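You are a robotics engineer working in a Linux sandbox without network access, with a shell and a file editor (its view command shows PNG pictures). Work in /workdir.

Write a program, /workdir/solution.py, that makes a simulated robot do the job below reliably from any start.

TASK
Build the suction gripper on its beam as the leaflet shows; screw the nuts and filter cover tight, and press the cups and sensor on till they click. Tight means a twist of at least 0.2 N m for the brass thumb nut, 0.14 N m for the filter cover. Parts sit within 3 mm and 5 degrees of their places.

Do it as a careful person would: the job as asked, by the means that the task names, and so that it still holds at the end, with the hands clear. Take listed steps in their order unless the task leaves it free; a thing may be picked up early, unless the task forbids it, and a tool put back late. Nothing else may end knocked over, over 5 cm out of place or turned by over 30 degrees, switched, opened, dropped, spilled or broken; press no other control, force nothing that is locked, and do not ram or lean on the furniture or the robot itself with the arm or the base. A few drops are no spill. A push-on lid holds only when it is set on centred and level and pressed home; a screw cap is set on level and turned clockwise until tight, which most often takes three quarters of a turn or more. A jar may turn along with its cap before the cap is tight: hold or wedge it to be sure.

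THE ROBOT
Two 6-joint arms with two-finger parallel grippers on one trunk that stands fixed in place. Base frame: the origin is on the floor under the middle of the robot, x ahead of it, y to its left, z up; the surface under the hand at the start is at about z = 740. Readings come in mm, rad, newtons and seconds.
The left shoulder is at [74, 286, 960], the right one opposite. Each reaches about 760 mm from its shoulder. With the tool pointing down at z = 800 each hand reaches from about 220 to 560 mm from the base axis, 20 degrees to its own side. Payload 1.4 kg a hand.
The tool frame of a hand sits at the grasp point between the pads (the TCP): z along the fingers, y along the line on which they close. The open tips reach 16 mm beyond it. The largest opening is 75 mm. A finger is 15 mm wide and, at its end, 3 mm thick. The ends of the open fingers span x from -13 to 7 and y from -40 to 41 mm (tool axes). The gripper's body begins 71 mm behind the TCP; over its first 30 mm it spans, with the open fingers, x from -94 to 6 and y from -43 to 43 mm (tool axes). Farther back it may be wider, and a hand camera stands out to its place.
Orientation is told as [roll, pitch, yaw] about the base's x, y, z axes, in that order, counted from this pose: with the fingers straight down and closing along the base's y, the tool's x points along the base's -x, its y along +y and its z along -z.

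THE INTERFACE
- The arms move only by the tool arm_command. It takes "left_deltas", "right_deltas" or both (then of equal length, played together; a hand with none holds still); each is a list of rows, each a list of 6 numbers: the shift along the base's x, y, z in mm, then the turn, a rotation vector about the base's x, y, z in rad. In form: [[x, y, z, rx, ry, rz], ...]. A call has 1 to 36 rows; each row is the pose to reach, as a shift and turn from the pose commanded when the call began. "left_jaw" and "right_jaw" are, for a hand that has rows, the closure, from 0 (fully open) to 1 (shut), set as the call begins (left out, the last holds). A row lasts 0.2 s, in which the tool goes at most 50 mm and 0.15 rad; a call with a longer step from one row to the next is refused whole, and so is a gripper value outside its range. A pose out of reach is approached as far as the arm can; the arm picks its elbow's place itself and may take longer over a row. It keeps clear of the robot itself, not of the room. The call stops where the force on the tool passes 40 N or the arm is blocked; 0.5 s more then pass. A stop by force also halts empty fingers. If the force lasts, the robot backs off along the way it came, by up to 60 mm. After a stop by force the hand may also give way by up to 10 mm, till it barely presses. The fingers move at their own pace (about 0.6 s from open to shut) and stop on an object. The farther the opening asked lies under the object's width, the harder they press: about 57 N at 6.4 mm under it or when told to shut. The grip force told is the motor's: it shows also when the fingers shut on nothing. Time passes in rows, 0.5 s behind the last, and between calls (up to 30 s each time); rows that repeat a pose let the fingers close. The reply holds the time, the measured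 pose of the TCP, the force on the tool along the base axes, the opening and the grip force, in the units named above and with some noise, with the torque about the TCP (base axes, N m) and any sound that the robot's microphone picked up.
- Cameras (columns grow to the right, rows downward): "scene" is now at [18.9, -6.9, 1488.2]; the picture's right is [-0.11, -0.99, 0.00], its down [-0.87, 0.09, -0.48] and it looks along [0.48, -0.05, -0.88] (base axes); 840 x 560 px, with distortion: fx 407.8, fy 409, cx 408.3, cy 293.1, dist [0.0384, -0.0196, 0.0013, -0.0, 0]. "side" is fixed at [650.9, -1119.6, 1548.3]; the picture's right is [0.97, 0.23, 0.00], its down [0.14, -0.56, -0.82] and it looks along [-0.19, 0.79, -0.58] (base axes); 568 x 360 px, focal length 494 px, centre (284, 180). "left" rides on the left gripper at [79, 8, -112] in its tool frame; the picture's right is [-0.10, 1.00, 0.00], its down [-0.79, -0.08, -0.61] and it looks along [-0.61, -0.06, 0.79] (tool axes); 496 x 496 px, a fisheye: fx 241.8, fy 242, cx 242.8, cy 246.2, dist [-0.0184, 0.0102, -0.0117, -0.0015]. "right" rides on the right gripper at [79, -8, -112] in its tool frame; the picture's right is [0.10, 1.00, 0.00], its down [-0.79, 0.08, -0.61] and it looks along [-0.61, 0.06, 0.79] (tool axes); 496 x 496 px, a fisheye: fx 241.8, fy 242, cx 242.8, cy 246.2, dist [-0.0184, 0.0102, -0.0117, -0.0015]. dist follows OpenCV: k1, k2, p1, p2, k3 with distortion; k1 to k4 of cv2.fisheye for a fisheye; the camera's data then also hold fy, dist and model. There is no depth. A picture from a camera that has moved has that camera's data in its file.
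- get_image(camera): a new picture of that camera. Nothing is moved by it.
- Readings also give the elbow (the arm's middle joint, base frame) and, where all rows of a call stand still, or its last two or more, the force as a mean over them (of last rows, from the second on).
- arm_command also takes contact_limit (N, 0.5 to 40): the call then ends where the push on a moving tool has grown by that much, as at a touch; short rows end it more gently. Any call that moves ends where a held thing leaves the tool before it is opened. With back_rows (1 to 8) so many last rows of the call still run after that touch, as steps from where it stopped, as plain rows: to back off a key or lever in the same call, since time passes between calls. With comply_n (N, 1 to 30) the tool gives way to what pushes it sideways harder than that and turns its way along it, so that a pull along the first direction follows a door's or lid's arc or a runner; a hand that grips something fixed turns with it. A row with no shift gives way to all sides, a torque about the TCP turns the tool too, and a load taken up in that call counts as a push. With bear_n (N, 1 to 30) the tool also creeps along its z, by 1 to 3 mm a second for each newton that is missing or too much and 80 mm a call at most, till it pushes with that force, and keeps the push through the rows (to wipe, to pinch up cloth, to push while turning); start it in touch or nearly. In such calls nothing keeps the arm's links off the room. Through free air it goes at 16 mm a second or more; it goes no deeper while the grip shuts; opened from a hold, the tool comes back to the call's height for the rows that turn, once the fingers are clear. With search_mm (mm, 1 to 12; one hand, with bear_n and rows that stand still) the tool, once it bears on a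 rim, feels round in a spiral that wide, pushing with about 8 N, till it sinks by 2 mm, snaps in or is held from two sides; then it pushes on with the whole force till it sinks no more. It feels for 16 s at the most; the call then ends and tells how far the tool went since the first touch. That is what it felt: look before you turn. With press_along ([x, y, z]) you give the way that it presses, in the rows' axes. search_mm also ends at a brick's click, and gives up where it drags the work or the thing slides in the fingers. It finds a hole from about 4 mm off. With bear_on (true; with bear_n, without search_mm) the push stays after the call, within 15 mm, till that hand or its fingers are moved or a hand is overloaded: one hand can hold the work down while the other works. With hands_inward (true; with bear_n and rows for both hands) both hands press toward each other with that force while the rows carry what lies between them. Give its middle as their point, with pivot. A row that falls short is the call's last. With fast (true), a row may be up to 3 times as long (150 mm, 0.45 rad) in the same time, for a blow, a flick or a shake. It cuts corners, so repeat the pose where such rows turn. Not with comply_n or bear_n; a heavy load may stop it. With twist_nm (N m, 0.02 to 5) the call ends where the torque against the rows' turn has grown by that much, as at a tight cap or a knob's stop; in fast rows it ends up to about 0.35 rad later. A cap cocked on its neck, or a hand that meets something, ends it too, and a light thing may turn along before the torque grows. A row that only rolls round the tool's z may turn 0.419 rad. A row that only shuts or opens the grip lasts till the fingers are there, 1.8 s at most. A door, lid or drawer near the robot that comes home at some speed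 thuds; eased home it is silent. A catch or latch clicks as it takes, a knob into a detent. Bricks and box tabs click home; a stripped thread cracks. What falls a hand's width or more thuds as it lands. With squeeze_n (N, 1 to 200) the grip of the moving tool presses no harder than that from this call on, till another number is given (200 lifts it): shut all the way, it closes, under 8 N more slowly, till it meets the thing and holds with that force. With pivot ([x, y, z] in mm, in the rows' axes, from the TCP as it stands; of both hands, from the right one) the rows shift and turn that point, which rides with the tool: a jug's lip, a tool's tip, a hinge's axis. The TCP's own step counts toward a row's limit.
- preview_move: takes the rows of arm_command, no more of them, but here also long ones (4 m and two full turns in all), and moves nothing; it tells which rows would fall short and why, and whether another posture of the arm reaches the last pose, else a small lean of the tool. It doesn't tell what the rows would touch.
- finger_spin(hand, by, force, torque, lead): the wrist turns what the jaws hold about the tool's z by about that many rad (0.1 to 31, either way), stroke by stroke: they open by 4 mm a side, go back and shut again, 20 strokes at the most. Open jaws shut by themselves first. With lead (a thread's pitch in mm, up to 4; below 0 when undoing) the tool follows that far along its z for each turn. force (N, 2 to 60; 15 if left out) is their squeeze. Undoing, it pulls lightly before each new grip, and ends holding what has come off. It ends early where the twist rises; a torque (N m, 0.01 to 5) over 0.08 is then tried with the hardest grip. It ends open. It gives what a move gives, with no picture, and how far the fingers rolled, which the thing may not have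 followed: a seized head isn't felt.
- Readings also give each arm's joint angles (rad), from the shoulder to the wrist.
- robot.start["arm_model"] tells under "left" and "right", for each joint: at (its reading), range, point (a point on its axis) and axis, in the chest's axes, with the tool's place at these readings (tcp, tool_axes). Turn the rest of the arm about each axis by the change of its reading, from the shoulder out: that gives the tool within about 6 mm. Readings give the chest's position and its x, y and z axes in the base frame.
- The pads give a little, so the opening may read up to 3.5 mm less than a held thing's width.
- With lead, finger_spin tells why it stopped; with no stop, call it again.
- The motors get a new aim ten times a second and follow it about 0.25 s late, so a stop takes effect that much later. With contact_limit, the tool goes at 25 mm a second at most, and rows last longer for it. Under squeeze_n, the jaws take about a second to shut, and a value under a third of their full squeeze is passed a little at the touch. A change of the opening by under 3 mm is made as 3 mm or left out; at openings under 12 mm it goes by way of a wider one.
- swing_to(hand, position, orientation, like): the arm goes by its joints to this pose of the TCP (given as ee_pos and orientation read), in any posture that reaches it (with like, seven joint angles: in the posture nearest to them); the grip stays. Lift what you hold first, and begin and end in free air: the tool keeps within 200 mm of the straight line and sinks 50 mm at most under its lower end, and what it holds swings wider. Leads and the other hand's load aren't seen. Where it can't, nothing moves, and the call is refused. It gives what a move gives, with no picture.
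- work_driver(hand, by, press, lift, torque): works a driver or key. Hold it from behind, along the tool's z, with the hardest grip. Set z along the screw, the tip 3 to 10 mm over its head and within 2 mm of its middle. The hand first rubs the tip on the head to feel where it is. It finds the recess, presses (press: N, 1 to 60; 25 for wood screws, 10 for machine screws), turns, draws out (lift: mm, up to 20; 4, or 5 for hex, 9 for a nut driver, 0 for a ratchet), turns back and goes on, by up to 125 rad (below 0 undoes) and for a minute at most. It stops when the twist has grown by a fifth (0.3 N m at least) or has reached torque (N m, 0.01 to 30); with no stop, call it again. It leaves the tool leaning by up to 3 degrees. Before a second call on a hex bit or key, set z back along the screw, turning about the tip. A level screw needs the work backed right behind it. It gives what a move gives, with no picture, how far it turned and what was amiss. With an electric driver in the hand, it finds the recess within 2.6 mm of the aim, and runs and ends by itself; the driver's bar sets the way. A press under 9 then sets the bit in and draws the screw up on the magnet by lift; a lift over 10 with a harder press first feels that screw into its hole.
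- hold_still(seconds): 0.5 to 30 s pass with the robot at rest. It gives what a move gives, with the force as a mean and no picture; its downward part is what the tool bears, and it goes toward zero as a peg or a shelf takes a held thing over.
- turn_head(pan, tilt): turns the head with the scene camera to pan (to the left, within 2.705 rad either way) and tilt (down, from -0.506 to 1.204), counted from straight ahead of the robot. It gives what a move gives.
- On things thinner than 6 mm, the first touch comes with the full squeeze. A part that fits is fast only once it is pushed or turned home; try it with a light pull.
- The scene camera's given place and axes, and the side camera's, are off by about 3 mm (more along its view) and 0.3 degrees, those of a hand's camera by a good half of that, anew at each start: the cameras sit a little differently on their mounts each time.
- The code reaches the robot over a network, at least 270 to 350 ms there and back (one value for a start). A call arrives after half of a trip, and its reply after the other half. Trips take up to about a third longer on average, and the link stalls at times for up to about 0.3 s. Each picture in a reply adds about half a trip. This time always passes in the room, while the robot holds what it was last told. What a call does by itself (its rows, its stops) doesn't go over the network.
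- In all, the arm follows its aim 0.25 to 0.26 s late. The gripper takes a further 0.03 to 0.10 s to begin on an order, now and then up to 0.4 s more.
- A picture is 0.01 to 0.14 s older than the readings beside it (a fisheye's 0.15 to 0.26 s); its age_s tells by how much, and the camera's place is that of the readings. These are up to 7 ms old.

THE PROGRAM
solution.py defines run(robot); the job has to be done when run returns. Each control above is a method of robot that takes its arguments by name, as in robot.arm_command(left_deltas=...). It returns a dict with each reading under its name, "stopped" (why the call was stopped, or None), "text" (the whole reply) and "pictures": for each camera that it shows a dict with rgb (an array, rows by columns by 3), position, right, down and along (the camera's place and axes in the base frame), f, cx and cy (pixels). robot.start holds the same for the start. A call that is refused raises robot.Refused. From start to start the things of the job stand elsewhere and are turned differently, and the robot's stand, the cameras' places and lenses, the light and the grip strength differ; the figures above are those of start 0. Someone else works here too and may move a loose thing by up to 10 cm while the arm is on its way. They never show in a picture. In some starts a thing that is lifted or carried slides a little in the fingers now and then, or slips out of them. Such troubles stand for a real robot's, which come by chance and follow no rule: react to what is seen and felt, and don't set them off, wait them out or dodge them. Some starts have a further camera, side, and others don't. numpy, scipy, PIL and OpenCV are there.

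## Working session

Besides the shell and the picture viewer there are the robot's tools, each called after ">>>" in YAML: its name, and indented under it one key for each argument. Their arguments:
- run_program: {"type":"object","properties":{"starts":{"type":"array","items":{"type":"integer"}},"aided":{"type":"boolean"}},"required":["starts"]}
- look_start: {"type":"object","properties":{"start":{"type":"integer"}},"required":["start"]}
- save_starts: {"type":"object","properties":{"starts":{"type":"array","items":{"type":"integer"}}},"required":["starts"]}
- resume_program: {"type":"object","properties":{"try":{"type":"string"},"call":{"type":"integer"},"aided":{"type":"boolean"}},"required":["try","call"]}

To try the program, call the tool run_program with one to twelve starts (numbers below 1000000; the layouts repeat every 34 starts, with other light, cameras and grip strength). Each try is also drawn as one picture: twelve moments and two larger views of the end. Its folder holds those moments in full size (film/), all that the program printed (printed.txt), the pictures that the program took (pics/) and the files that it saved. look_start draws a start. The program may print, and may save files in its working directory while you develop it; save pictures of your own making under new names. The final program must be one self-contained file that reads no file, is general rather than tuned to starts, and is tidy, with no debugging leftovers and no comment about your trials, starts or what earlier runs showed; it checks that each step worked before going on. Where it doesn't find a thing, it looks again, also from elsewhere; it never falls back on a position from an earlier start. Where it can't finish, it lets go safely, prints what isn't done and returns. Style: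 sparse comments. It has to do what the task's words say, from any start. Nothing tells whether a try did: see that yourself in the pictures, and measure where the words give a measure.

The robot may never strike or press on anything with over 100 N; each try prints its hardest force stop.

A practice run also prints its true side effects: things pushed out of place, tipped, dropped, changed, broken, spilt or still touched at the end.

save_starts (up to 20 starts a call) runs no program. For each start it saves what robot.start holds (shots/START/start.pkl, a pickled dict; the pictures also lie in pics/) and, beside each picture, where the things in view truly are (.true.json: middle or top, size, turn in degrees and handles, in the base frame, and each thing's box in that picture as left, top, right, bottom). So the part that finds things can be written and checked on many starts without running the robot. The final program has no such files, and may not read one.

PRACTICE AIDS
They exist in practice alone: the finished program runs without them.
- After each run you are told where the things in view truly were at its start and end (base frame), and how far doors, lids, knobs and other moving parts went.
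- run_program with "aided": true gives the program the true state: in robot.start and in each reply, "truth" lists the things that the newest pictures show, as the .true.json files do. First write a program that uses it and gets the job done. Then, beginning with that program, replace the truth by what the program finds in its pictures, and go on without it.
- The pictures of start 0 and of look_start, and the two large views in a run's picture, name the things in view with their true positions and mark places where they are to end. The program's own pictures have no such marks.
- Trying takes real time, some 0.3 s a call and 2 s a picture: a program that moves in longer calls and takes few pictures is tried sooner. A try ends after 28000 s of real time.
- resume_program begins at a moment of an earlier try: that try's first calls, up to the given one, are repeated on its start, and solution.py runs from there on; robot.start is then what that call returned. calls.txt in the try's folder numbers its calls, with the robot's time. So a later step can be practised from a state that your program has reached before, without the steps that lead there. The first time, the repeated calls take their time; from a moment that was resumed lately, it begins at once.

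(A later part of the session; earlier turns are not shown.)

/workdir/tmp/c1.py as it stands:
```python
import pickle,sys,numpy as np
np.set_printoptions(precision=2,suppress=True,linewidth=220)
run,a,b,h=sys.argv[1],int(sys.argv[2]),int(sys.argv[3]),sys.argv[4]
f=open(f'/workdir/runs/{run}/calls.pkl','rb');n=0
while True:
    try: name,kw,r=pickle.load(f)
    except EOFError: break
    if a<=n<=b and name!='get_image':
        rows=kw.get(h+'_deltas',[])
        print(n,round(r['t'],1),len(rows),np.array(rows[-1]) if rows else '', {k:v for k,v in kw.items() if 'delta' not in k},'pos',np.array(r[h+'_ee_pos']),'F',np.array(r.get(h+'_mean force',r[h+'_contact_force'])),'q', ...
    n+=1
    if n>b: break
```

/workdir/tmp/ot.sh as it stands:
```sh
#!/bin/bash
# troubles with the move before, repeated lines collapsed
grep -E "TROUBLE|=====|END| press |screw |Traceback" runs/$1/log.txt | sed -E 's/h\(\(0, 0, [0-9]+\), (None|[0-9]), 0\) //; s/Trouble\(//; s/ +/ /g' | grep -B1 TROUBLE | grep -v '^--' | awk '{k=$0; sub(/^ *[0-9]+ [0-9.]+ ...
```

```bash
cd /workdir; awk '($1>=60 && $1<=92) || ($1>=446 && $1<=458)|| ($1>=603 && $1<=616)' runs/048_start70/log.txt | cut -c1-210
```

```text
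  60  146.0 look right 0.73 [-0.42  0.3  -0.04  0.07  0.03  0.02]
  60  146.0   refit cup 0.91 103 [-0.76 -0.44  0.07 -0.   -0.   -0.  ] [ 513.53 -404.78  751.53]
  60  146.0 checkpoint cpu 22
  60  146.0 ===== RAKE nut [756. 211.]   4.5 cross arm at [443.  43.] tilt 0 left h((0, 56, 22), 0, 0) o38 pick(-87,45) -> [666. 222.] (-7,45)
  63  156.8 look left 0.84 [-1.88  0.33 -0.19  0.2   0.2  -0.1 ]
  63  156.8   refit cross arm 0.83 163 [-0.32 -1.58  0.53  0.    0.    0.16] [443.21  42.92 763.35]
  65  160.6 look left 0.66 [ 0.13  0.3   0.95  0.16 -0.22  0.04]
  65  160.6   refit cross arm 0.61 78 [ 0.63 -0.11 -0.04 -0.    0.   -0.33] [442.89  41.34 763.88]
  66  163.2 at grasp [ 0.12  0.62 -0.64  0.09 -0.01  0.05]
  67  165.2 closed 21.2 53.1 [([439.0, 52.0, 764.0], 0, -177.0, [740.0, 787.0])]
  69  173.3   aim lost [  -0.58   84.53 -115.13   87.89   -4.05    1.27] [-1.  1. -1.  1.  1.  1.] [ 3.4 -0.4 -1. ]
  71  179.8   aim lost [ -0.42 -51.79  91.29 -62.38   8.4    2.01] [ 0.  1. -0. -1. -0. -0.] [-4.6  0.8 -0.5]
  72  181.6   aim lost [ -0.42   9.21 -67.47  28.82  -0.6    2.01] [ 0.  1. -1.  1. -0. -0.] [ 2.  -0.7 -0.9]
  73  181.6 look left 0.0 [0. 0. 0. 0. 0. 0.]
  73  181.6   held cross arm 0.67 50 [-0.01  0.13  0.12 -0.29 -0.36 -0.01] 20.9 range 0.0 -0.0
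  73  181.6   refit nut 0.59 101 [ 9.83  1.9   2.18  0.   -0.    0.  ] [755.63 210.76 747.  ]
  75  185.4 look left 0.0 [0. 0. 0. 0. 0. 0.]
  75  185.4   held cross arm 0.63 51 [-0.03  0.    0.29 -0.1  -0.31 -0.01] 20.9 range 0.0 -0.0
  75  185.4   refit nut 0.0 0 [0. 0. 0. 0. 0. 0.] [765.46 212.65 749.18]
  75  185.4   flipped? 0.02 78
  82  199.3 rake 4 [ 3.35 -0.46 -7.62] [-3.8  0.9 -0.9] [([764.0, 222.0, 747.0], 0, 12.0, [740.0, 754.0])]
  85  209.0 raked [659.76 225.21 735.07] [662.73 224.83 749.18] []
  87  211.5   search 0.54 498 0.54 498 [0. 0. 0. 0. 0. 0.]
  87  211.5 look left 0.54 [-0.46 -0.25  0.91  0.05 -0.12 -0.16]
  87  211.5   held cross arm 0.35 51 [ 0.01 -0.02 -0.31 -0.05 -0.36 -0.01] 20.9 range 0.0 -0.0
  87  211.5   refit nut 0.0 0 [0. 0. 0. 0. 0. 0.] [662.73 224.83 749.18]
  87  211.5   refit nut 0.0 0 [0. 0. 0. 0. 0. 0.] [662.73 224.83 749.18]
  87  211.5   flipped? 0.11 82
  90  215.7 look left 0.73 [-1.52  0.83  1.41 -0.01  0.03 -0.11]
  90  215.7   held cross arm 0.34 50 [ 0.07 -0.01 -0.02 -0.03 -0.01 -0.03] 20.9 range 0.0 -0.0
  90  215.7 ===== unload   5.8 cross arm at [641. 227.] tilt 5 left h((0, 56, 22), 0, 0) o36 pick(-8,40) -> [455.  95.] (-90,40)
 446  994.5 look right 0.74 [ 0.17 -1.    0.55 -0.07 -0.08 -0.08]
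 446  994.5   measure nut 0.58 109 [-0.38  0.12  0.26  0.77 -0.48  0.03]
 446  994.5 checkpoint cpu 43
 446  994.5 =====   1.9 nut       at [663. 225.] tilt 0 left h((0, 0, 13), None, 0) o42 pick(-7,40) -> SEAT [596.  14.] (-22,40)
 447  999.5   aim lost [ 35.07 -17.53   2.18   6.97  -1.75  28.25] [-1. -1.  1.  1.  1.  1.] [-0.4  0.9  0.3]
 450 1006.3 look left 0.71 [-0.39 -1.96 -0.27 -0.07 -0.02 -0.17]
 450 1006.3   refit nut 0.01 110 [ 0.62  0.31  0.02 -0.    0.   -0.  ] [662.73 224.83 749.18]
 450 1006.3    absent? nut [662.73 224.83 749.18] 0.01 110.0 0.0
 450 1006.3 TROUBLE Moved('the nut is not where it was') 
 452 1010.6 checkpoint cpu 44
 454 1012.6   search 0.24 477 0.8 474 [ 1.02 -3.95 -0.29 -0.47  0.12 -0.61]
 454 1012.6 look left 0.8 [-2.46  3.71 -0.07  0.48 -0.01  0.77]
 456 1016.9 look left 0.0 [0. 0. 0. 0. 0. 0.]
 458 1022.4 look left 0.75 [ 2.05 -0.    1.38 -0.25 -0.52 -0.27]
 458 1022.4   blob ['nut', 'sensor'] 0 [718.03 218.42] 0.89 0.47 ('nut', array([720.6, 216.1, 747. ]), 0)
 458 1022.4 =====   3.5 nut       at [527.  41.] tilt 0 left h((0, 0, 13), None, 0) o42 pick(-75,30) -> SEAT [596. 106.] (-15,30)
 603 1417.9 look left 0.7 [-0.2  -0.65  0.4  -0.02  0.   -0.25]
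 603 1417.9   measure nut 0.63 102 [-0.43  0.5   0.32  2.61  0.5   0.01]
 603 1417.9 checkpoint cpu 51
 603 1417.9 =====   4.2 nut       at [721. 216.] tilt 0 left h((0, 0, 13), None, 0) o42 pick(-7,50) -> SEAT [596.  14.] (-30,50)
 605 1421.7 look left 0.56 [-0.33  0.22  0.09  0.01  0.06 -0.04]
 605 1421.7   refit nut 0.58 107 [-0.39 -0.62  0.01  0.   -0.   -0.  ] [720.56 216.14 747.  ]
 607 1424.4 look left 0.0 [0. 0. 0. 0. 0. 0.]
 607 1424.4   refit nut 0.51 83 [-0.22  5.31  0.73  0.    0.    0.  ] [720.17 215.52 747.01]
 614 1435.6 TROUBLE Trouble('the hand does not get to the nut') 
 616 1439.2 checkpoint cpu 51
 616 1439.2 =====  10.7 nut       at [642. 366.] tilt 95 left h((0, 0, 13), None, 0) o42 pick(21,55) -> [380. 118.] (-90,-25)
```

```bash
cd /workdir; python3 tmp/c1.py 048_start70 604 616 left 2>&1 | cut -c1-220; python3 tmp/c1.py 048_start70 937 960 left 2>&1 | cut -c1-220;  awk '($1>=936 && $1<=1016)' runs/048_start70/log.txt | cut -c1-210
```

```text
604 1421.7 11 [129.54 104.27 -40.62  -0.05  -0.2    0.26] {'left_jaw': 0.44666666666666666} pos [721.8 236.4 786.4] F [ 4.1 -0.6  0.3] q [0.099, 1.335, 0.609, 0.417, 1.566, -0.077] None
606 1424.4 7 [ -1.37 -14.94 -28.35  -0.    -0.02  -0.03] {} pos [718.5 221.3 756.7] F [ 3.  -0.4 -0.8] q [0.122, 1.349, 0.709, 0.288, 1.559, -0.094] None
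608 1426.9 6 [  0.69   9.74 -13.23  -0.    -0.     0.01] {} pos [727.  230.3 759.2] F [ 1.4 -0.7  0. ] q [0.106, 1.353, 0.719, 0.234, 1.552, -0.105] None
609 1428.3 3 [ 2.27  0.05  6.88  0.01 -0.02 -0.  ] {'fast': True} pos [723.4 229.5 745.1] F [-2.1  0.3 -0.3] q [0.108, 1.391, 0.681, 0.262, 1.552, -0.098] None
610 1429.8 3 [ -4.76  -0.06 -15.83  -0.     0.03   0.  ] {'fast': True} pos [720.5 229.8 746.7] F [-2.1  0.3  1.4] q [0.108, 1.374, 0.703, 0.264, 1.552, -0.094] None
611 1431.2 3 [-1.36 -0.03  4.01 -0.    0.    0.  ] {'fast': True} pos [717.7 230.2 744.7] F [ 4.  -1.1 -0.5] q [0.106, 1.361, 0.733, 0.25, 1.552, -0.094] None
612 1432.8 3 [-4.44  0.74 -4.97  0.    0.01  0.  ] {'fast': True} pos [722.4 230.  747.4] F [ 1.4 -0.5  0.3] q [0.106, 1.363, 0.731, 0.23, 1.552, -0.094] None
613 1434.2 3 [ 4.42 -0.48  3.39 -0.   -0.02 -0.  ] {'fast': True} pos [724.1 229.9 748.8] F [ 1.8 -0.6 -0.1] q [0.106, 1.363, 0.735, 0.216, 1.552, -0.094] None
614 1435.6 3 [ 2.52 -0.27  1.74 -0.   -0.01 -0.  ] {'fast': True} pos [722.5 229.9 746.8] F [ 2.7 -0.3 -0.9] q [0.106, 1.356, 0.757, 0.201, 1.552, -0.094] None
615 1436.8 2 [-1.24  0.13 -3.06  0.    0.   -0.  ] {} pos [721.3 230.1 745.4] F [ 3.4 -1.3 -0.9] q [0.106, 1.354, 0.763, 0.201, 1.552, -0.094] None
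616 1439.2 8 [-1.94 -1.33 28.48  0.    0.01 -0.  ] {} pos [711.7 229.9 760.1] F [ 1.9  0.4 -0.6] q [0.108, 1.3, 0.791, 0.269, 1.552, -0.094] None
937 2244.9 0  {} pos [273.1 333.4 972.3] F [ 0.  -0.1 -0.3] q [-0.124, -0.093, 1.936, 1.253, 1.553, -0.215] None
938 2249.8 20 [ 452.   -110.52 -177.18    0.02   -0.79    0.  ] {'left_jaw': 0.44666666666666666} pos [726.2 223.5 792.2] F [ 4.4 -1.   0.2] q [0.14, 1.321, 0.637, 0.363, 1.672, 0.003] None
940 2252.8 7 [ -2.05   6.81 -31.12   0.     0.01   0.02] {} pos [720.1 228.4 755.4] F [ 1.4 -0.4 -1.3] q [0.136, 1.346, 0.733, 0.253, 1.684, 0.007] None
942 2255.2 5 [ -4.79  -1.95 -16.    -0.     0.01  -0.01] {} pos [715.4 228.2 744.4] F [-0.6  0.6  0.8] q [0.136, 1.342, 0.78, 0.215, 1.682, 0.007] None
943 2256.6 3 [-3.21  1.   -3.75  0.    0.    0.01] {'fast': True} pos [714.9 227.  744.6] F [ 3.1 -1.4  2.3] q [0.14, 1.333, 0.801, 0.197, 1.684, 0.007] None
944 2258.0 3 [-2.31 -0.15 -3.46  0.    0.   -0.  ] {'fast': True} pos [714.1 225.8 744.3] F [ 2.6 -0.3  3.7] q [0.141, 1.326, 0.82, 0.182, 1.684, 0.007] None
945 2259.4 3 [-2.81  0.26 -4.38  0.    0.01 -0.  ] {'fast': True} pos [715.7 227.5 743.7] F [ 4.4 -0.8  1.5] q [0.14, 1.318, 0.853, 0.134, 1.689, 0.005] None
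946 2260.8 3 [ 0.87  0.94 -3.58  0.   -0.02  0.  ] {'fast': True} pos [714.4 227.  743.6] F [-2.2  0.7  0.6] q [0.14, 1.304, 0.892, 0.101, 1.688, 0.002] None
947 2262.3 3 [-0.28  0.    0.68 -0.   -0.01 -0.  ] {'fast': True} pos [714.3 228.3 743. ] F [ 2.3 -1.8  3.5] q [0.138, 1.29, 0.934, 0.054, 1.681, -0.005] None
948 2263.7 3 [-2.05 -0.31 -3.95 -0.   -0.01 -0.01] {'fast': True} pos [714.6 225.8 742.6] F [-0.2 -0.1  2.8] q [0.141, 1.288, 0.942, 0.04, 1.681, -0.003] None
949 2264.9 2 [-0.55 -0.34 -1.41 -0.   -0.   -0.  ] {} pos [714.5 226.2 742.5] F [-0.6  0.1  1.9] q [0.14, 1.288, 0.944, 0.038, 1.681, -0.003] None
950 2267.4 8 [-0.3   2.74 29.05  0.    0.    0.01] {} pos [704.2 230.3 751.2] F [-0.4 -0.6 -0.7] q [0.136, 1.237, 0.984, 0.087, 1.681, -0.005] None
951 2268.8 3 [ -9.58   1.95 -19.6    0.     0.04  -0.  ] {'left_jaw': 0.30266666666666675} pos [703.6 230.4 751.1] F [ 1.22 -0.33  0.21] q [0.136, 1.236, 0.991, 0.086, 1.681, -0.005] None
952 2271.3 8 [-1.71 -0.43 27.98  0.    0.01  0.  ] {} pos [688.1 232.3 753.5] F [ 0.  -0.5 -0.3] q [0.136, 1.196, 1.025, 0.152, 1.681, -0.003] None
953 2272.5 2 [-14.95   2.56 -26.55   0.01   0.06  -0.  ] {} pos [686.5 232.7 752. ] F [2.  0.3 0.5] q [0.136, 1.194, 1.035, 0.15, 1.681, -0.003] None
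954 2274.9 8 [-2.29 -0.23 27.76  0.    0.01  0.  ] {} pos [678.5 233.1 765.2] F [ 0.7 -0.6 -0.1] q [0.138, 1.154, 1.04, 0.22, 1.681, -0.005] None
955 2276.9 5 [-7.28  0.98 -3.04  0.    0.03  0.  ] {} pos [673.  234.5 762.2] F [ 1.  -0.6  0.6] q [0.136, 1.152, 1.04, 0.248, 1.681, -0.005] None
956 2279.3 8 [41.06 -3.77 14.7  -0.06 -0.07 -0.26] {'left_jaw': 0.44666666666666666} pos [716.8 232.2 783.4] F [ 0.2 -0.5 -0.2] q [0.084, 1.283, 0.737, 0.332, 1.443, -0.199] None
958 2281.6 7 [  3.14  -7.08 -31.42   0.     0.     0.  ] {} pos [710.  225.9 745.2] F [-4.2  0.9  1.7] q [0.096, 1.36, 0.71, 0.319, 1.452, -0.18] stopped in row 5 (left hand): the force on the tool passed its limit at 40
959 2282.8 2 [ -5.75   3.02 -11.86   0.01   0.03  -0.01] {} pos [709.8 227.  744.9] F [-4.4 -0.3  1.3] q [0.094, 1.361, 0.709, 0.323, 1.452, -0.182] None
960 2285.2 8 [ 0.44  1.67 31.38 -0.   -0.   -0.  ] {} pos [704.2 228.6 766.7] F [-0.9 -0.1 -0.3] q [0.093, 1.326, 0.674, 0.431, 1.45, -0.192] None
 936 2239.2 look right 0.66 [-0.16 -0.24  0.37 -0.03  0.03 -0.12]
 936 2239.2   measure nut 0.54 98 [-0.07  0.31  0.02  0.85 -0.15  0.01]
 936 2239.2 checkpoint cpu 105
 936 2239.2 =====   8.4 nut       at [720. 221.] tilt 0 left h((0, 0, 13), None, 0) o42 pick(0,50) -> SEAT [596. -78.] (-38,50)
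 939 2249.8 look left 0.0 [0. 0. 0. 0. 0. 0.]
 939 2249.8   refit nut 0.61 110 [ 0.36 -1.14  0.92 -0.   -0.   -0.  ] [719.95 220.83 747.74]
 941 2252.8 look left 0.0 [0. 0. 0. 0. 0. 0.]
 941 2252.8   refit nut 0.58 81 [-3.69 -0.07 -2.24  0.    0.   -0.  ] [720.32 219.69 748.65]
 948 2263.7 TROUBLE Trouble('the hand does not get to the nut') 
 952 2271.3 TROUBLE Trouble('the left hand is held down') 
 954 2274.9 checkpoint cpu 106
 954 2274.9 =====  11.6 nut       at [717. 220.] tilt 0 left h((0, 0, 13), None, 0) o42 pick(-15,50) -> SEAT [596. -78.] (-38,50)
 957 2279.3 look left 0.76 [ 0.4  -0.54  1.19 -0.04 -0.25 -0.22]
 957 2279.3   refit nut 0.49 106 [ 3.36 -3.89  0.45 -0.   -0.   -0.  ] [716.62 219.62 746.41]
 957 2279.3   flipped? 0.19 132
 958 2281.6    ! stopped=stopped in row 5 (left hand): the force on the tool passed its limit at 40 N (the readings are from after the stop); the commanded pose is now the measured one stopped in row 5 (left ha
 958 2281.6 TROUBLE Trouble('the left hand met something') 
 960 2285.2 checkpoint cpu 106
 960 2285.2 =====  15.8 nut       at [720. 216.] tilt 0 left h((0, 0, 13), None, 0) o42 pick(0,50) -> SEAT [596. -78.] (-38,50)
 963 2289.6 look left 0.0 [0. 0. 0. 0. 0. 0.]
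 963 2289.6   refit nut 0.61 103 [ 1.25  2.03  1.33  0.    0.   -0.  ] [719.99 215.73 746.86]
 965 2292.3 look left 0.0 [0. 0. 0. 0. 0. 0.]
 965 2292.3   refit nut 0.57 80 [-0.28 -0.21 -0.7  -0.    0.   -0.  ] [721.24 217.76 748.19]
 972 2303.5 TROUBLE Trouble('the hand does not get to the nut') 
 974 2307.2 checkpoint cpu 106
 974 2307.2 =====  18.5 nut       at [721. 218.] tilt 0 left h((0, 0, 13), None, 4.5) o42 pick(-30,55) -> SEAT [596. -78.] (-38,55)
 977 2312.1 look left 0.74 [-0.94 -0.47  1.25 -0.    0.02  0.01]
 977 2312.1   refit nut 0.57 98 [-0.39 -0.61  0.01 -0.   -0.   -0.  ] [720.96 217.55 747.49]
 979 2315.0   search 0.54 200 0.54 200 [0. 0. 0. 0. 0. 0.]
 979 2315.0 look left 0.54 [ 0.78 -0.3   0.55  0.06 -0.11 -0.01]
 979 2315.0   refit nut 0.38 82 [-0.21  0.05 -0.29 -0.   -0.   -0.  ] [720.58 216.94 747.49]
 979 2315.0    absent? nut [720.58 216.94 747.49] 0.38 82.16 1.0
 979 2315.0   flipped? 0.22 95
 983 2322.1 at grasp [ 0.35 -0.99 -0.46 -0.83  0.2  -0.47]
 984 2324.1 closed 23.8 25.6 [([718.0, 223.0, 747.0], 1, 8.0, [740.0, 754.0])]
 987 2330.6   search 0.57 939 0.57 939 [0. 0. 0. 0. 0. 0.]
 987 2330.6 look left 0.57 [ 1.37  2.08 -1.48  0.18  0.14  0.35]
 987 2330.6   held nut 0.35 61 [-0.06 -0.12  0.33  0.05  0.03 -0.  ] 23.8 range 0.0 -0.0
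 987 2330.6   slid? 0.66 33 [ 0.02 -0.24  1.91 -0.89 -1.35 -0.02]
 987 2330.6   base cross arm 0.71 178 [-0.7  -0.03  0.11 -0.11  0.27 -0.18]
 988 2334.0   aim lost [-14.95   7.4  -14.14  65.87  23.41  -5.4 ] [ 0.  1. -1.  1. -1.  0.] [-3.4  5.   1.8]
 989 2336.2   aim lost [-14.95   7.8   -5.74  57.67  22.41  -4.4 ] [ 0. -0.  0. -1. -1.  0.] [-3.8  6.1  4.1]
 995 2347.2   search 0.33 868 0.61 931 [ 2.16 -2.99  3.41 -0.2   2.02  0.05]
 995 2347.2 look left 0.61 [-1.75  3.98 -4.96  0.25 -2.05  0.14]
 995 2347.2   held nut 0.43 57 [-0.23  0.1   0.27 -0.55 -0.63 -0.03] 23.8 range 0.0 -0.0
 995 2347.2   slid? 0.6 59 [ 0.14 -0.27 -0.97  3.26  3.82  0.13]
 996 2352.5 TROUBLE Trouble('the left hand met something') 
1000 2360.1 checkpoint cpu 110
1001 2365.9   aim lost [ 98.56 -90.14  -2.12  -8.55 -88.25  87.68] [-1. -1.  1.  1.  1.  1.] [-0.5 -0.2  0.2]
1004 2373.5 look right 0.71 [-0.09  1.68 -0.09  0.04 -0.09  0.28]
1006 2378.4 look right 0.69 [ 0.42  0.96  1.18  0.12 -0.31 -0.12]
1008 2384.0 look right 0.72 [ 0.35 -1.38 -0.23  0.   -0.01 -0.09]
1008 2384.0   blob ['nut', 'sensor'] 44.0 [601.11 -54.7 ] 0.85 0.53 ('nut', array([598.1, -58.2, 795.3]), 51)
1008 2384.0 TROUBLE Moved('the nut is not where it was') 
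1010 2390.3 checkpoint cpu 112
1012 2392.6 look right 0.72 [-0.12  0.71  0.93 -0.06 -0.08 -0.15]
1014 2398.1 look right 0.7 [-1.54  1.67 -1.26 -0.11  0.21  0.11]
1016 2402.1 look right 0.7 [ 1.25 -2.26  0.99 -0.06 -0.17 -0.17]
1016 2402.1   blob ['nut', 'sensor'] 0 [656.26 -48.28] 0.63 0.27 ('sensor', array([652. , -48.8, 756.9]), 90)
1016 2402.1   blob ['nut', 'sensor'] 44.0 [600.98 -56.28] 0.87 0.46 ('nut', array([598. , -58.3, 795.5]), 50)
1016 2402.1 TROUBLE Moved('the nut is not where it was') 
```

```bash
cd /workdir; for s in 38 67; do echo "=== $s"; bash tmp/ot.sh 048_start$s 150 | tail -70; done
```

```text
=== 38
 452 1099.5 ===== 0.5 nut at [433. 321.] tilt 0 left o42 pick(0,25) -> SEAT [537. 22.] (-30,25)
 456 1109.9 TROUBLE Moved('the nut is not where it was') 
 702 1814.3 ===== 0.6 cup at [ 381. -394.] tilt 0 right o39 pick(-15,25) -> SEAT [ 594. -163.] (15,25)
 732 1872.9 TROUBLE Moved('the cup has shifted in the fingers') 
 735 1878.3 TROUBLE Moved('the cup is not in the fingers') 
 871 2135.7 press cup left [-22.5 30. ]
 891 2181.9 TROUBLE 'the cup did not click') 
 903 2209.0 ===== 1.2 cup at [ 435. -290.] tilt 0 right o39 pick(0,35) -> SEAT [594. -71.] (22,35)
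 908 2221.3 TROUBLE Moved('a part nearby has been moved') 
1040 2448.4 ===== 0.1 cup at [ 458. -234.] tilt 0 right o39 pick(7,20) -> SEAT [481. -71.] (30,20)
1120 2564.1 TROUBLE Moved('the cup is not in the fingers') 
1151 2621.6 press cup right [15. 30.]
1172 2675.4 TROUBLE 'the cup did not click') 
1227 2782.7 press cup right [30. 30.]
1238 2804.2 TROUBLE Moved('the cup is not where it was') 
1262 2864.3 ===== 10.4 filter at [ 531. -281.] tilt 91 right o32 pick(-97,-20) -> [430. 68.] (45,55)
1265 2881.0 TROUBLE Moved('a part nearby has been moved') 
1267 2885.7 TROUBLE Moved('the cup is not where it was') 
1283 2929.8 ===== 17.4 cup at [ 495. -248.] tilt 73 right h((0, 0, 13), None, 5.5) o32 pick(79,25) -> [ 402. -295.] (0,10)
1286 2940.3 TROUBLE Moved('the cup is not where it was') 
1304 2985.5 ===== 13.3 cup at [ 489. -283.] tilt 77 right o39 pick(74,10) -> [332. 22.] (120,0)
1307 2999.9 TROUBLE Moved('the cup is not where it was') 
1341 3089.1 ===== 13.3 cup at [ 490. -280.] tilt 77 right o39 pick(74,10) -> [350. 70.] (120,0)
1344 3102.4 TROUBLE Moved('the cup is not where it was') 
1362 3147.4 ===== 13.6 cup at [ 487. -285.] tilt 80 right o39 pick(64,20) -> [ 402. -295.] (0,10)
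1364 3156.5 TROUBLE Moved('the cup is not where it was') 
1398 3244.7 ===== 10.7 cup at [ 489. -283.] tilt 79 right h((0, 0, 13), None, 5.5) o39 pick(62,-5) -> [390. 38.] (45,55)
1400 3255.3 TROUBLE Moved('the cup is not where it was') 
=== 67
 750 1831.0 press cup right [15. 30.]
 773 1884.0 TROUBLE 'the cup did not click') 
 775 1888.3 press cup right [75. 30.]
 796 1938.2 TROUBLE 'the cup did not click') 
 798 1942.6 press cup right [-45. 30.]
 824 1999.9 TROUBLE 'the cup did not click') 
 826 2004.3 press cup left [-45. 45.]
 856 2072.6 TROUBLE 'the cup did not click') 
 858 2077.3 press cup right [30. 55.]
 882 2145.7 TROUBLE 'the cup did not click') 
 884 2150.2 press cup left [-82.5 55. ]
 912 2228.9 TROUBLE 'the cup did not click') 
1074 2507.9 press cup right [37.5 30. ]
1100 2564.9 TROUBLE 'the cup did not click') 
1159 2673.0 press cup right [45. 30.]
1180 2725.4 TROUBLE 'the cup did not click') 
1237 2827.0 ===== 0.4 cup at [ 248. -136.] tilt 0 right o39 pick(67,15) -> SEAT [387. -75.] (38,15)
1263 2871.4 TROUBLE Moved('the cup has slid off its pin') 
1276 2894.1 ===== 0.1 cup at [335. -32.] tilt 0 right o39 pick(45,20) -> SEAT [ 387. -167.] (22,20)
1292 2921.8 TROUBLE Moved('the cup is not in the fingers') 
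1402 3161.5 press cup right [22.5 30. ]
1412 3181.1 TROUBLE Moved('the cup is not where it was') 
1568 3540.8 TROUBLE 'no cup was found') 
1634 3683.7 TROUBLE Moved('the cup is not where it was') 
1712 3861.7 TROUBLE 'no cup was found') 
1784 4022.4 TROUBLE Moved('the cup is not where it was') 
1862 4203.0 TROUBLE 'no cup was found') 
2078 4687.4 TROUBLE Moved('the cup is not where it was') 
```

```bash
cd /workdir; awk '($1>=712 && $1<=760)' runs/048_start38/log.txt | grep -v " look " | cut -c1-220; echo; awk '($1>=1050 && $1<=1122)' runs/048_start38/log.txt | grep -v " look " | cut -c1-220
```

```text
 714 1838.5   held cup 0.81 83 [-0.13  0.96  0.4   0.5  -0.09 -0.  ] 20.6 range -2.31 -0.53
 714 1838.5   pin 0.87 33 [0.75 0.8  0.9 ]
 716 1841.3   held cup 0.78 91 [ 0.01  0.05 -0.    0.4  -0.08  0.  ] 20.6 range -2.25 -0.53
 716 1841.3   pin 0.57 29 [0.25 1.57 0.45]
 721 1848.1   held cup 0.8 93 [ 0.27  0.08 -0.17  0.4  -0.06 -0.01] 20.6 range -1.85 -0.54
 721 1848.1   pin 0.81 16 [0.05 0.97 0.11]
 726 1855.3   held cup 0.34 91 [ 0.14  0.1   0.49  0.05  0.26 -0.  ] 20.6 range -2.35 -0.54
 726 1855.3   slid? 0.87 84 [-0.63 -0.35  2.86  2.43 -5.04  0.19]
 726 1855.3   pin 0.65 27 [0.21 0.93 0.27]
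 732 1872.9   held cup 0.1 78 [ 0.63  0.19 -0.98 -0.01  0.02  0.  ] 20.4 range 0.28 -0.65
 732 1872.9   slid? 0.16 79 [-0.1  -0.12 -0.97  0.93 -3.29  0.14]
 732 1872.9   slid? 0.21 63 [  0.26   0.58  -2.11  13.23 -49.36   2.09]
 732 1872.9    absent? cup [ 574.94 -168.07  813.02] 0.1 78.0 0.79
 732 1872.9   flipped? 0.14 64
 732 1872.9 TROUBLE Moved('the cup has shifted in the fingers') 
 735 1878.3   held cup 0.02 71 [-0.06  0.   -0.01  0.01 -0.    0.  ] 20.4 range -1.03 -0.64
 735 1878.3   slid? 0.04 71 [-0.04 -0.07 -0.55  0.37 -1.43  0.06]
 735 1878.3   slid? 0.16 50 [ -0.2   -0.13  -0.89  13.63 -50.41   2.27]
 735 1878.3    absent? cup [ 567.62 -170.57  840.9 ] 0.02 71.0 0.0
 735 1878.3 TROUBLE Moved('the cup is not in the fingers') 
 737 1884.0 checkpoint cpu 47
 741 1890.7   search 0.62 892 0.62 892 [0. 0. 0. 0. 0. 0.]
 743 1897.7   blob ['cup'] 0 [ 603.9  -159.25] 0.85 0.0 None

1055 2479.3 closed 18.9 3.5 [([464.0, -232.0, 751.0], 0, 122.0, [740.0, 763.0])]
1058 2485.0   held cup 0.7 68 [ 1.39  1.16 -0.63 -0.02 -0.42 -0.  ] 18.9 range 0.31 -0.6
1058 2485.0   slid? 0.73 66 [ 0.53  1.3  -0.06  0.63 -0.65 -0.  ]
1058 2485.0   pin 0.82 34 [ 0.78 -0.28  0.75]
1060 2488.0   held cup 0.74 72 [ 0.99  0.73 -0.85 -0.04 -0.25 -0.  ] 18.9 range -0.07 -0.59
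1060 2488.0   pin 0.62 36 [0.68 0.48 0.71]
1065 2494.5   held cup 0.74 70 [ 0.88  0.57  0.02 -0.11  0.13 -0.  ] 18.9 range -0.71 -0.6
1065 2494.5   pin 0.77 36 [0.6  0.28 0.61]
1070 2501.5   held cup 0.65 69 [-1.35 -0.84  2.64  0.02  0.05  0.  ] 18.7 range -4.32 -0.6
1070 2501.5   slid? 0.77 74 [ 1.37  1.    1.    0.81 -1.57 -0.01]
1070 2501.5   pin 0.72 26 [ 0.29 -0.13  0.24]
1074 2506.7   held cup 0.74 72 [ 0.15  0.22  0.18  0.14 -0.28 -0.  ] 18.7 range -1.4 -0.6
1074 2506.7   pin 0.65 14 [ 0.13 -0.08  0.13]
1074 2506.7 hover [ 0.44 -0.04] [-0.02 -0.09] [ 0.75 -0.12 10.49] [0.32 0.21] [([488.0, -69.0, 833.0], 1, 140.0, [822.0, 845.0])]
1076 2509.1   held cup 0.76 74 [ 0.92  0.59 -0.43  0.15 -0.21 -0.  ] 18.9 range -0.36 -0.6
1076 2509.1   pin 0.73 18 [ 0.22 -0.22  0.21]
1076 2509.1 TAP [ 0.44 -0.04] [-0.02 -0.09] [ 0.71 -0.05 10.16] 10.76 [0.12 0.18] [([488.0, -69.0, 833.0], 1, 140.0, [822.0, 845.0])]
1078 2511.4   held cup 0.85 75 [ 1.62  1.01 -1.08 -0.11  0.25  0.  ] 18.9 range 0.65 -0.6
1078 2511.4   pin 0.81 15 [ 0.21 -0.04  0.23]
1078 2511.4 TAP [ 0.44 -0.04] [-0.02 -0.09] [ 1.22 -0.37 10.39] 11.42 [0.34 0.15] [([489.0, -69.0, 833.0], 2, 140.0, [822.0, 845.0])]
1078 2511.4 touched [1.94 0.05]
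1085 2521.2   held cup 0.77 74 [ 0.9   0.61 -0.55 -0.05  0.17  0.  ] 18.7 range -0.34 -0.6
1085 2521.2   pin 0.7 30 [0.16 0.23 0.14]
1089 2526.3   held cup 0.8 69 [ 0.84  0.52 -0.75 -0.07  0.15  0.  ] 18.7 range -0.28 -0.6
1089 2526.3   pin 0.71 26 [ 0.21 -0.12  0.21]
1091 2528.4   held cup 0.81 69 [ 1.17  0.77 -1.06 -0.04  0.1   0.  ] 18.7 range 0.24 -0.6
1091 2528.4   pin 0.68 26 [0.3  0.1  0.29]
1096 2535.1   held cup 0.78 70 [ 0.79  0.55 -0.72 -0.02  0.05 -0.  ] 18.7 range -0.35 -0.6
1096 2535.1   pin 0.69 26 [0.08 0.08 0.07]
1096 2535.1 hover [0.25 0.  ] [ 0.52 -0.16] [ 1.91 -0.23 12.62] [ 0.93 -0.  ] [([487.0, -69.0, 837.0], 2, 139.0, [825.0, 849.0])]
1098 2537.4   held cup 0.86 70 [ 0.44  0.27 -0.24  0.13 -0.07 -0.  ] 18.7 range -0.91 -0.6
1098 2537.4   pin 0.64 11 [-0.02 -0.06 -0.02]
1098 2537.4 TAP [0.25 0.  ] [ 0.52 -0.16] [ 0.84 -0.1   8.53] 9.25 [ 1.31 -0.1 ] [([487.0, -70.0, 832.0], 2, 139.0, [821.0, 844.0])]
1098 2537.4 touched [ 0.86 -0.14]
1103 2543.9   held cup 0.87 71 [ 0.76  0.58 -0.61  0.15 -0.23 -0.  ] 18.7 range -0.36 -0.6
1103 2543.9   pin 0.69 24 [0.44 0.12 0.45]
1107 2549.0   held cup 0.83 69 [ 1.05  0.68 -0.85  0.02  0.07 -0.  ] 18.7 range -0.02 -0.6
1107 2549.0   pin 0.74 24 [ 0.33 -0.1   0.33]
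1107 2549.0 hover [-0.25  0.  ] [-0.32  0.25] [ 0.92  0.2  12.02] [ 0.86 -0.32] [([486.0, -70.0, 836.0], 2, 139.0, [825.0, 848.0])]
1109 2551.3   held cup 0.76 69 [-0.24 -0.17  0.85  0.28 -0.52 -0.01] 18.7 range -2.18 -0.6
1109 2551.3   pin 0.84 10 [0.1  0.18 0.1 ]
1109 2551.3 TAP [-0.25  0.  ] [-0.32  0.25] [ 0.04 -0.09  8.38] 8.41 [ 0.85 -0.33] [([485.0, -70.0, 833.0], 1, 138.0, [822.0, 845.0])]
1109 2551.3 touched [-0.14  0.26]
1112 2554.8   held cup 0.77 69 [-0.18 -0.18  0.47  0.03 -0.14 -0.  ] 18.7 range -2.03 -0.6
1112 2554.8   pin 0.67 25 [ 0.15 -0.07  0.13]
1114 2556.9   held cup 0.78 69 [-0.28 -0.15  0.29  0.06 -0.14 -0.  ] 18.7 range -1.98 -0.59
1114 2556.9   pin 0.67 25 [0.11 0.12 0.1 ]
1116 2559.1   held cup 0.77 69 [-0.03 -0.01  0.05  0.07 -0.13 -0.  ] 18.7 range -1.61 -0.59
1116 2559.1   pin 0.78 24 [ 0.53 -0.09  0.54]
1118 2561.3   held cup 0.79 68 [-0.12 -0.04  0.12  0.05 -0.07  0.  ] 18.7 range -1.73 -0.59
1118 2561.3   pin 0.78 24 [0.38 0.09 0.39]
1118 2561.3 hover [-0.25 -0.25] [-0.17 -0.55] [ 1.12 -0.6  12.24] [-0.05 -0.05] [([486.0, -70.0, 837.0], 1, 139.0, [826.0, 849.0])]
1119 2564.1    ! heard=thud
1120 2564.1   held cup 0.15 94 [ 2.78  1.97 -3.   -0.04  0.06  0.  ] 21.6 range 3.21 -0.61
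1120 2564.1   slid? 0.3 107 [ 2.79  4.47 -3.01 -5.73  9.24  0.09]
1120 2564.1   slid? 0.3 79 [  0.83   2.76  -0.82 -10.06  17.16   0.08]
1120 2564.1    absent? cup [479.87 -72.17 825.4 ] 0.15 94.0 0.0
1120 2564.1 TROUBLE Moved('the cup is not in the fingers') 
1122 2568.9 checkpoint cpu 71
```

```bash
cd /workdir; python3 tmp/c1.py 048_start38 722 733 right 2>&1 | cut -c1-220; python3 tmp/c1.py 048_start38 1048 1058 right 2>&1 | cut -c1-220; python3 tmp/c1.py 048_start38 1114 1121 right 2>&1 | cut -c1-220; echo; awk '($1>=1245 && $1<=1300)' runs/048_start67/log.txt | grep -v " look " | cut -c1-220
```

```text
722 1850.2 3 [ 0.36  0.59  0.22  0.   -0.   -0.01] {'fast': True} pos [ 601.3 -162.8  842.2] F [-3.8 -1.3 -1.2] q [0.251, 1.091, 0.723, 0.934, 1.562, -0.066] None
723 1851.6 3 [ 0.74 -0.76  0.48 -0.01 -0.    0.02] {'fast': True} pos [ 599.9 -163.1  835.3] F [ 1.3  0.7 -1.2] q [0.251, 1.101, 0.728, 0.929, 1.564, -0.073] None
724 1853.2 3 [-0.14 -0.42 -5.43 -0.    0.01  0.01] {'fast': True} pos [ 607.9 -160.1  845.6] F [-4.3 -1.4  0.2] q [0.253, 1.112, 0.674, 0.942, 1.562, -0.063] None
725 1855.3 6 [ 0.25  2.66  4.2  -0.02 -0.02 -0.01] {} pos [ 602.5 -160.3  839.3] F [2.5 0.5 0.3] q [0.265, 1.101, 0.716, 0.927, 1.6, -0.059] None
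727 1859.7 14 [-15.94  -4.8  -14.22  -0.06   0.13  -0.  ] {} pos [ 583.2 -167.8  816.1] F [ 2.8 -0.1 -0.4] q [0.271, 1.337, 0.323, 1.248, 1.627, -0.061] None
728 1863.3 13 [ 2.74  0.57  2.93  0.01 -0.01 -0.  ] {} pos [ 591.3 -164.1  845. ] F [-0.4  1.   2.3] q [0.271, 1.307, 0.269, 1.269, 1.618, -0.061] None
729 1866.3 10 [ 0.09 -0.39 -1.37 -0.    0.    0.  ] {} pos [ 587.9 -165.2  821.7] F [-0.1  0.2 -0.3] q [0.269, 1.349, 0.278, 1.257, 1.618, -0.061] None
730 1869.5 12 [ 0.49 -0.12  2.16  0.   -0.   -0.  ] {} pos [ 579.1 -168.   811.5] F [ 0.7  0.6 -1.8] q [0.269, 1.379, 0.251, 1.295, 1.616, -0.061] None
731 1872.9 12 [ 0.02  0.01  0.03  0.   -0.    0.  ] {} pos [ 582.9 -167.2  817.1] F [ 3.3  1.5 -1.5] q [0.269, 1.33, 0.328, 1.246, 1.618, -0.061] None
733 1875.0 2 [-3.83 -3.57 -8.68 -0.01  0.02 -0.  ] {} pos [ 583.8 -167.8  813.5] F [1.3 0.5 0. ] q [0.267, 1.328, 0.351, 1.225, 1.62, -0.061] None
1048 2466.8 3 [-0.3   1.71 -0.03  0.01  0.    0.  ] {'fast': True} pos [ 463.3 -233.2  756. ] F [-0.3  0.6 -0.4] q [0.175, 0.681, 1.857, 0.283, 1.593, -0.016] None
1049 2468.9 6 [ 1.07 -1.84  0.14 -0.01 -0.01 -0.  ] {'squeeze_n': 200, 'right_jaw': 0.7266666666666667} pos [ 463.5 -233.1  756.1] F [-0.65 -0.15  0.15] q [0.176, 0.681, 1.857, 0.283, 1.595, -0.014] None
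1050 2470.4 3 [-0.03  0.17  0.01 -0.   -0.   -0.  ] {'right_jaw': 0.6333333333333333} pos [ 463.6 -233.7  756.2] F [-0.25  0.35 -0.04] q [0.175, 0.681, 1.857, 0.283, 1.593, -0.014] None
1051 2472.4 5 [ 0.01 -0.08 -0.01  0.    0.   -0.  ] {'right_jaw': 0.7266666666666667} pos [ 463.6 -233.1  756.2] F [-0.35  0.03  0.18] q [0.176, 0.681, 1.855, 0.283, 1.593, -0.014] None
1052 2473.8 3 [ 0.74  0.55  0.46  0.   -0.    0.  ] {'right_jaw': 0.6333333333333333} pos [ 463.7 -233.2  756.3] F [-0.21  0.13 -0.17] q [0.175, 0.681, 1.855, 0.283, 1.593, -0.014] None
1053 2475.7 5 [ 0.07 -0.41  0.   -0.    0.   -0.  ] {'right_jaw': 0.7266666666666667} pos [ 463.8 -233.1  756.3] F [-0.43 -0.37  0.36] q [0.175, 0.681, 1.855, 0.283, 1.593, -0.014] None
1054 2477.4 3 [0. 0. 0. 0. 0. 0.] {'right_jaw': 0.6333333333333333} pos [ 463.8 -233.2  756.2] F [-0.54 -0.18 -0.23] q [0.175, 0.681, 1.855, 0.283, 1.593, -0.014] None
1055 2479.3 5 [0. 0. 0. 0. 0. 0.] {'right_jaw': 0.7266666666666667} pos [ 464.  -233.3  756.3] F [-0.39  0.19  0.46] q [0.175, 0.681, 1.855, 0.283, 1.593, -0.014] None
1056 2482.1 10 [-0.76 -0.86 87.64  0.    0.   -0.  ] {} pos [ 465.4 -233.8  845.2] F [-0.8 -0.1 -0.3] q [0.173, 0.497, 1.745, 0.572, 1.593, -0.014] None
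1057 2485.0 10 [ 21.63 164.19   8.56   0.01   0.     0.4 ] {} pos [487.1 -68.1 851.5] F [-0.8 -0.3 -1. ] q [0.501, 0.775, 1.258, 0.784, 1.562, -0.077] None
1115 2559.1 3 [ 0.28 -0.45  0.   -0.   -0.    0.01] {'fast': True} pos [487.8 -72.9 839. ] F [0.1 0.8 0.3] q [0.49, 0.803, 1.257, 0.78, 1.557, -0.079] None
1117 2561.3 3 [-0.32  0.21 -0.21  0.    0.   -0.01] {'fast': True} pos [488.  -73.4 839. ] F [-0.5 -0.3  0. ] q [0.49, 0.803, 1.257, 0.78, 1.557, -0.091] None
1119 2564.1 4 [ -6.48  -4.07 -26.77  -0.03   0.05   0.01] {} pos [485.1 -75.1 827.1] F [-2.7 -1.4  0.8] q [0.49, 0.829, 1.255, 0.782, 1.557, -0.091] None
1121 2566.3 2 [ 3.96  2.13 15.16  0.01 -0.03 -0.  ] {} pos [485.3 -75.  827.6] F [ 0.3  1.6 -0.1] q [0.49, 0.827, 1.257, 0.78, 1.557, -0.091] None

1249 2852.2 closed 20.2 1.4 [([246.0, -129.0, 759.0], 1, -7.0, [748.0, 771.0])]
1252 2857.3   held cup 0.8 78 [-0.18 -0.21  0.42  0.24 -0.66  0.  ] 20.2 range -1.04 -0.68
1252 2857.3   pin 0.77 37 [ 0.24 -1.37  0.13]
1254 2860.0   held cup 0.76 76 [-0.83 -0.61  0.93 -0.08 -0.4  -0.  ] 20.2 range -1.88 -0.68
1254 2860.0   pin 0.5 29 [ 0.14 -1.3   0.07]
1257 2864.0   held cup 0.74 78 [-0.74 -0.64  0.92 -0.1  -0.22 -0.  ] 20.2 range -1.79 -0.69
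1257 2864.0   pin 0.64 23 [ 0.26 -1.64  0.15]
1261 2869.1   held cup 0.76 78 [-0.79 -0.69  0.96 -0.11 -0.12 -0.  ] 20.2 range -1.87 -0.69
1261 2869.1   pin 0.45 23 [-0.18 -1.35 -0.22]
1261 2869.1 hover [0.14 0.  ] [-0.5   0.14] [ 1.11  0.01 12.45] [-0.41  0.67] [([388.0, -70.0, 837.0], 1, -35.0, [825.0, 849.0])]
1263 2871.4   held cup 0.52 75 [-0.53 -0.59  0.3   0.16 -0.31  0.  ] 20.8 range -1.08 -0.7
1263 2871.4   slid? 0.62 77 [-1.37 -1.44  2.02  1.67 -2.55 -0.02]
1263 2871.4   slid? 0.62 74 [-1.22 -1.32  1.89  1.83 -2.71 -0.03]
1263 2871.4   pin 0.0 0 [0. 0. 0.]
1263 2871.4 TAP [0.14 0.  ] [-0.5   0.14] [-1.41  0.12  4.93] 3.37 [0.32 0.64] [([387.0, -71.0, 830.0], 2, -34.0, [818.0, 841.0])]
1263 2871.4 TROUBLE Moved('the cup has slid off its pin') 
1266 2876.1   held cup 0.61 68 [ 0.02 -0.01 -0.02  0.2  -0.34 -0.  ] 20.8 range -0.31 -0.7
1266 2876.1   slid? 0.71 66 [-0.18 -0.23  0.97  1.93 -2.33 -0.01]
1266 2876.1 ===== unload   3.1 cup       at [388. -76.] tilt 1 right h((0, 0, 13), None, 0) o37 pick(39,15) -> [335. -30.] (45,15)
1269 2882.0   search 0.59 687 0.59 687 [0. 0. 0. 0. 0. 0.]
1269 2882.0   held cup 0.57 82 [ 0.06  0.21  0.07  0.29 -0.47 -0.01] 20.8 range -0.53 -0.67
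1269 2882.0   slid? 0.65 80 [-0.51 -0.27  1.26  1.41 -2.09 -0.05]
1269 2882.0   slid? 0.65 80 [-0.49 -0.27  1.26  1.42 -2.09 -0.05]
1272 2888.5 put 741.83 [-0.7 -0.7  2.5]
1276 2894.1   search 0.61 790 0.61 790 [0. 0. 0. 0. 0. 0.]
1276 2894.1   refit cup 0.76 77 [ 0.75 -0.76  0.02 -0.   -0.   -0.  ] [334.41 -30.78 751.53]
1276 2894.1 checkpoint cpu 86
1276 2894.1 =====   0.1 cup       at [335. -32.] tilt 0 right h((0, 0, 13), None, 0) o39 pick(45,20) -> SEAT [ 387. -167.] (22,20)
1278 2897.0   search 0.6 901 0.6 901 [0. 0. 0. 0. 0. 0.]
1278 2897.0   refit cup 0.79 79 [-0.05  0.35  0.01  0.   -0.    0.  ] [335.17 -31.54 751.54]
1280 2900.0   search 0.58 627 0.58 627 [0. 0. 0. 0. 0. 0.]
1280 2900.0   refit cup 0.61 94 [-0.29  1.05  0.28  0.   -0.    0.  ] [335.12 -31.19 751.55]
1282 2904.2 at grasp [-0.66  0.12 -0.07 -0.1  -0.28  0.09]
1289 2916.3 closed 21.1 0.0 [([334.0, -24.0, 751.0], 0, -26.0, [740.0, 763.0])]
1292 2921.8   held cup 0.14 81 [ 0.07  0.1   0.76  0.05 -0.01 -0.  ] 20.0 range -1.79 -0.61
1292 2921.8   slid? 0.17 81 [ 0.11  0.77  0.81  0.31 -0.48 -0.  ]
1292 2921.8   slid? 0.2 68 [ 0.4   1.1   2.89 -9.3  23.21  0.12]
1292 2921.8    absent? cup [ 387.91 -168.48  845.96] 0.14 81.0 0.0
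1292 2921.8 TROUBLE Moved('the cup is not in the fingers') 
1294 2926.6 checkpoint cpu 87
1296 2928.9   search 0.6 1150 0.6 1150 [0. 0. 0. 0. 0. 0.]
1300 2942.7   search 0.62 996 0.62 996 [0. 0. 0. 0. 0. 0.]
1300 2942.7   blob ['cup'] 0 [408.48 -78.21] 0.76 0.21 ('cup', array([411.4, -78.1, 750.5]), 80)
```

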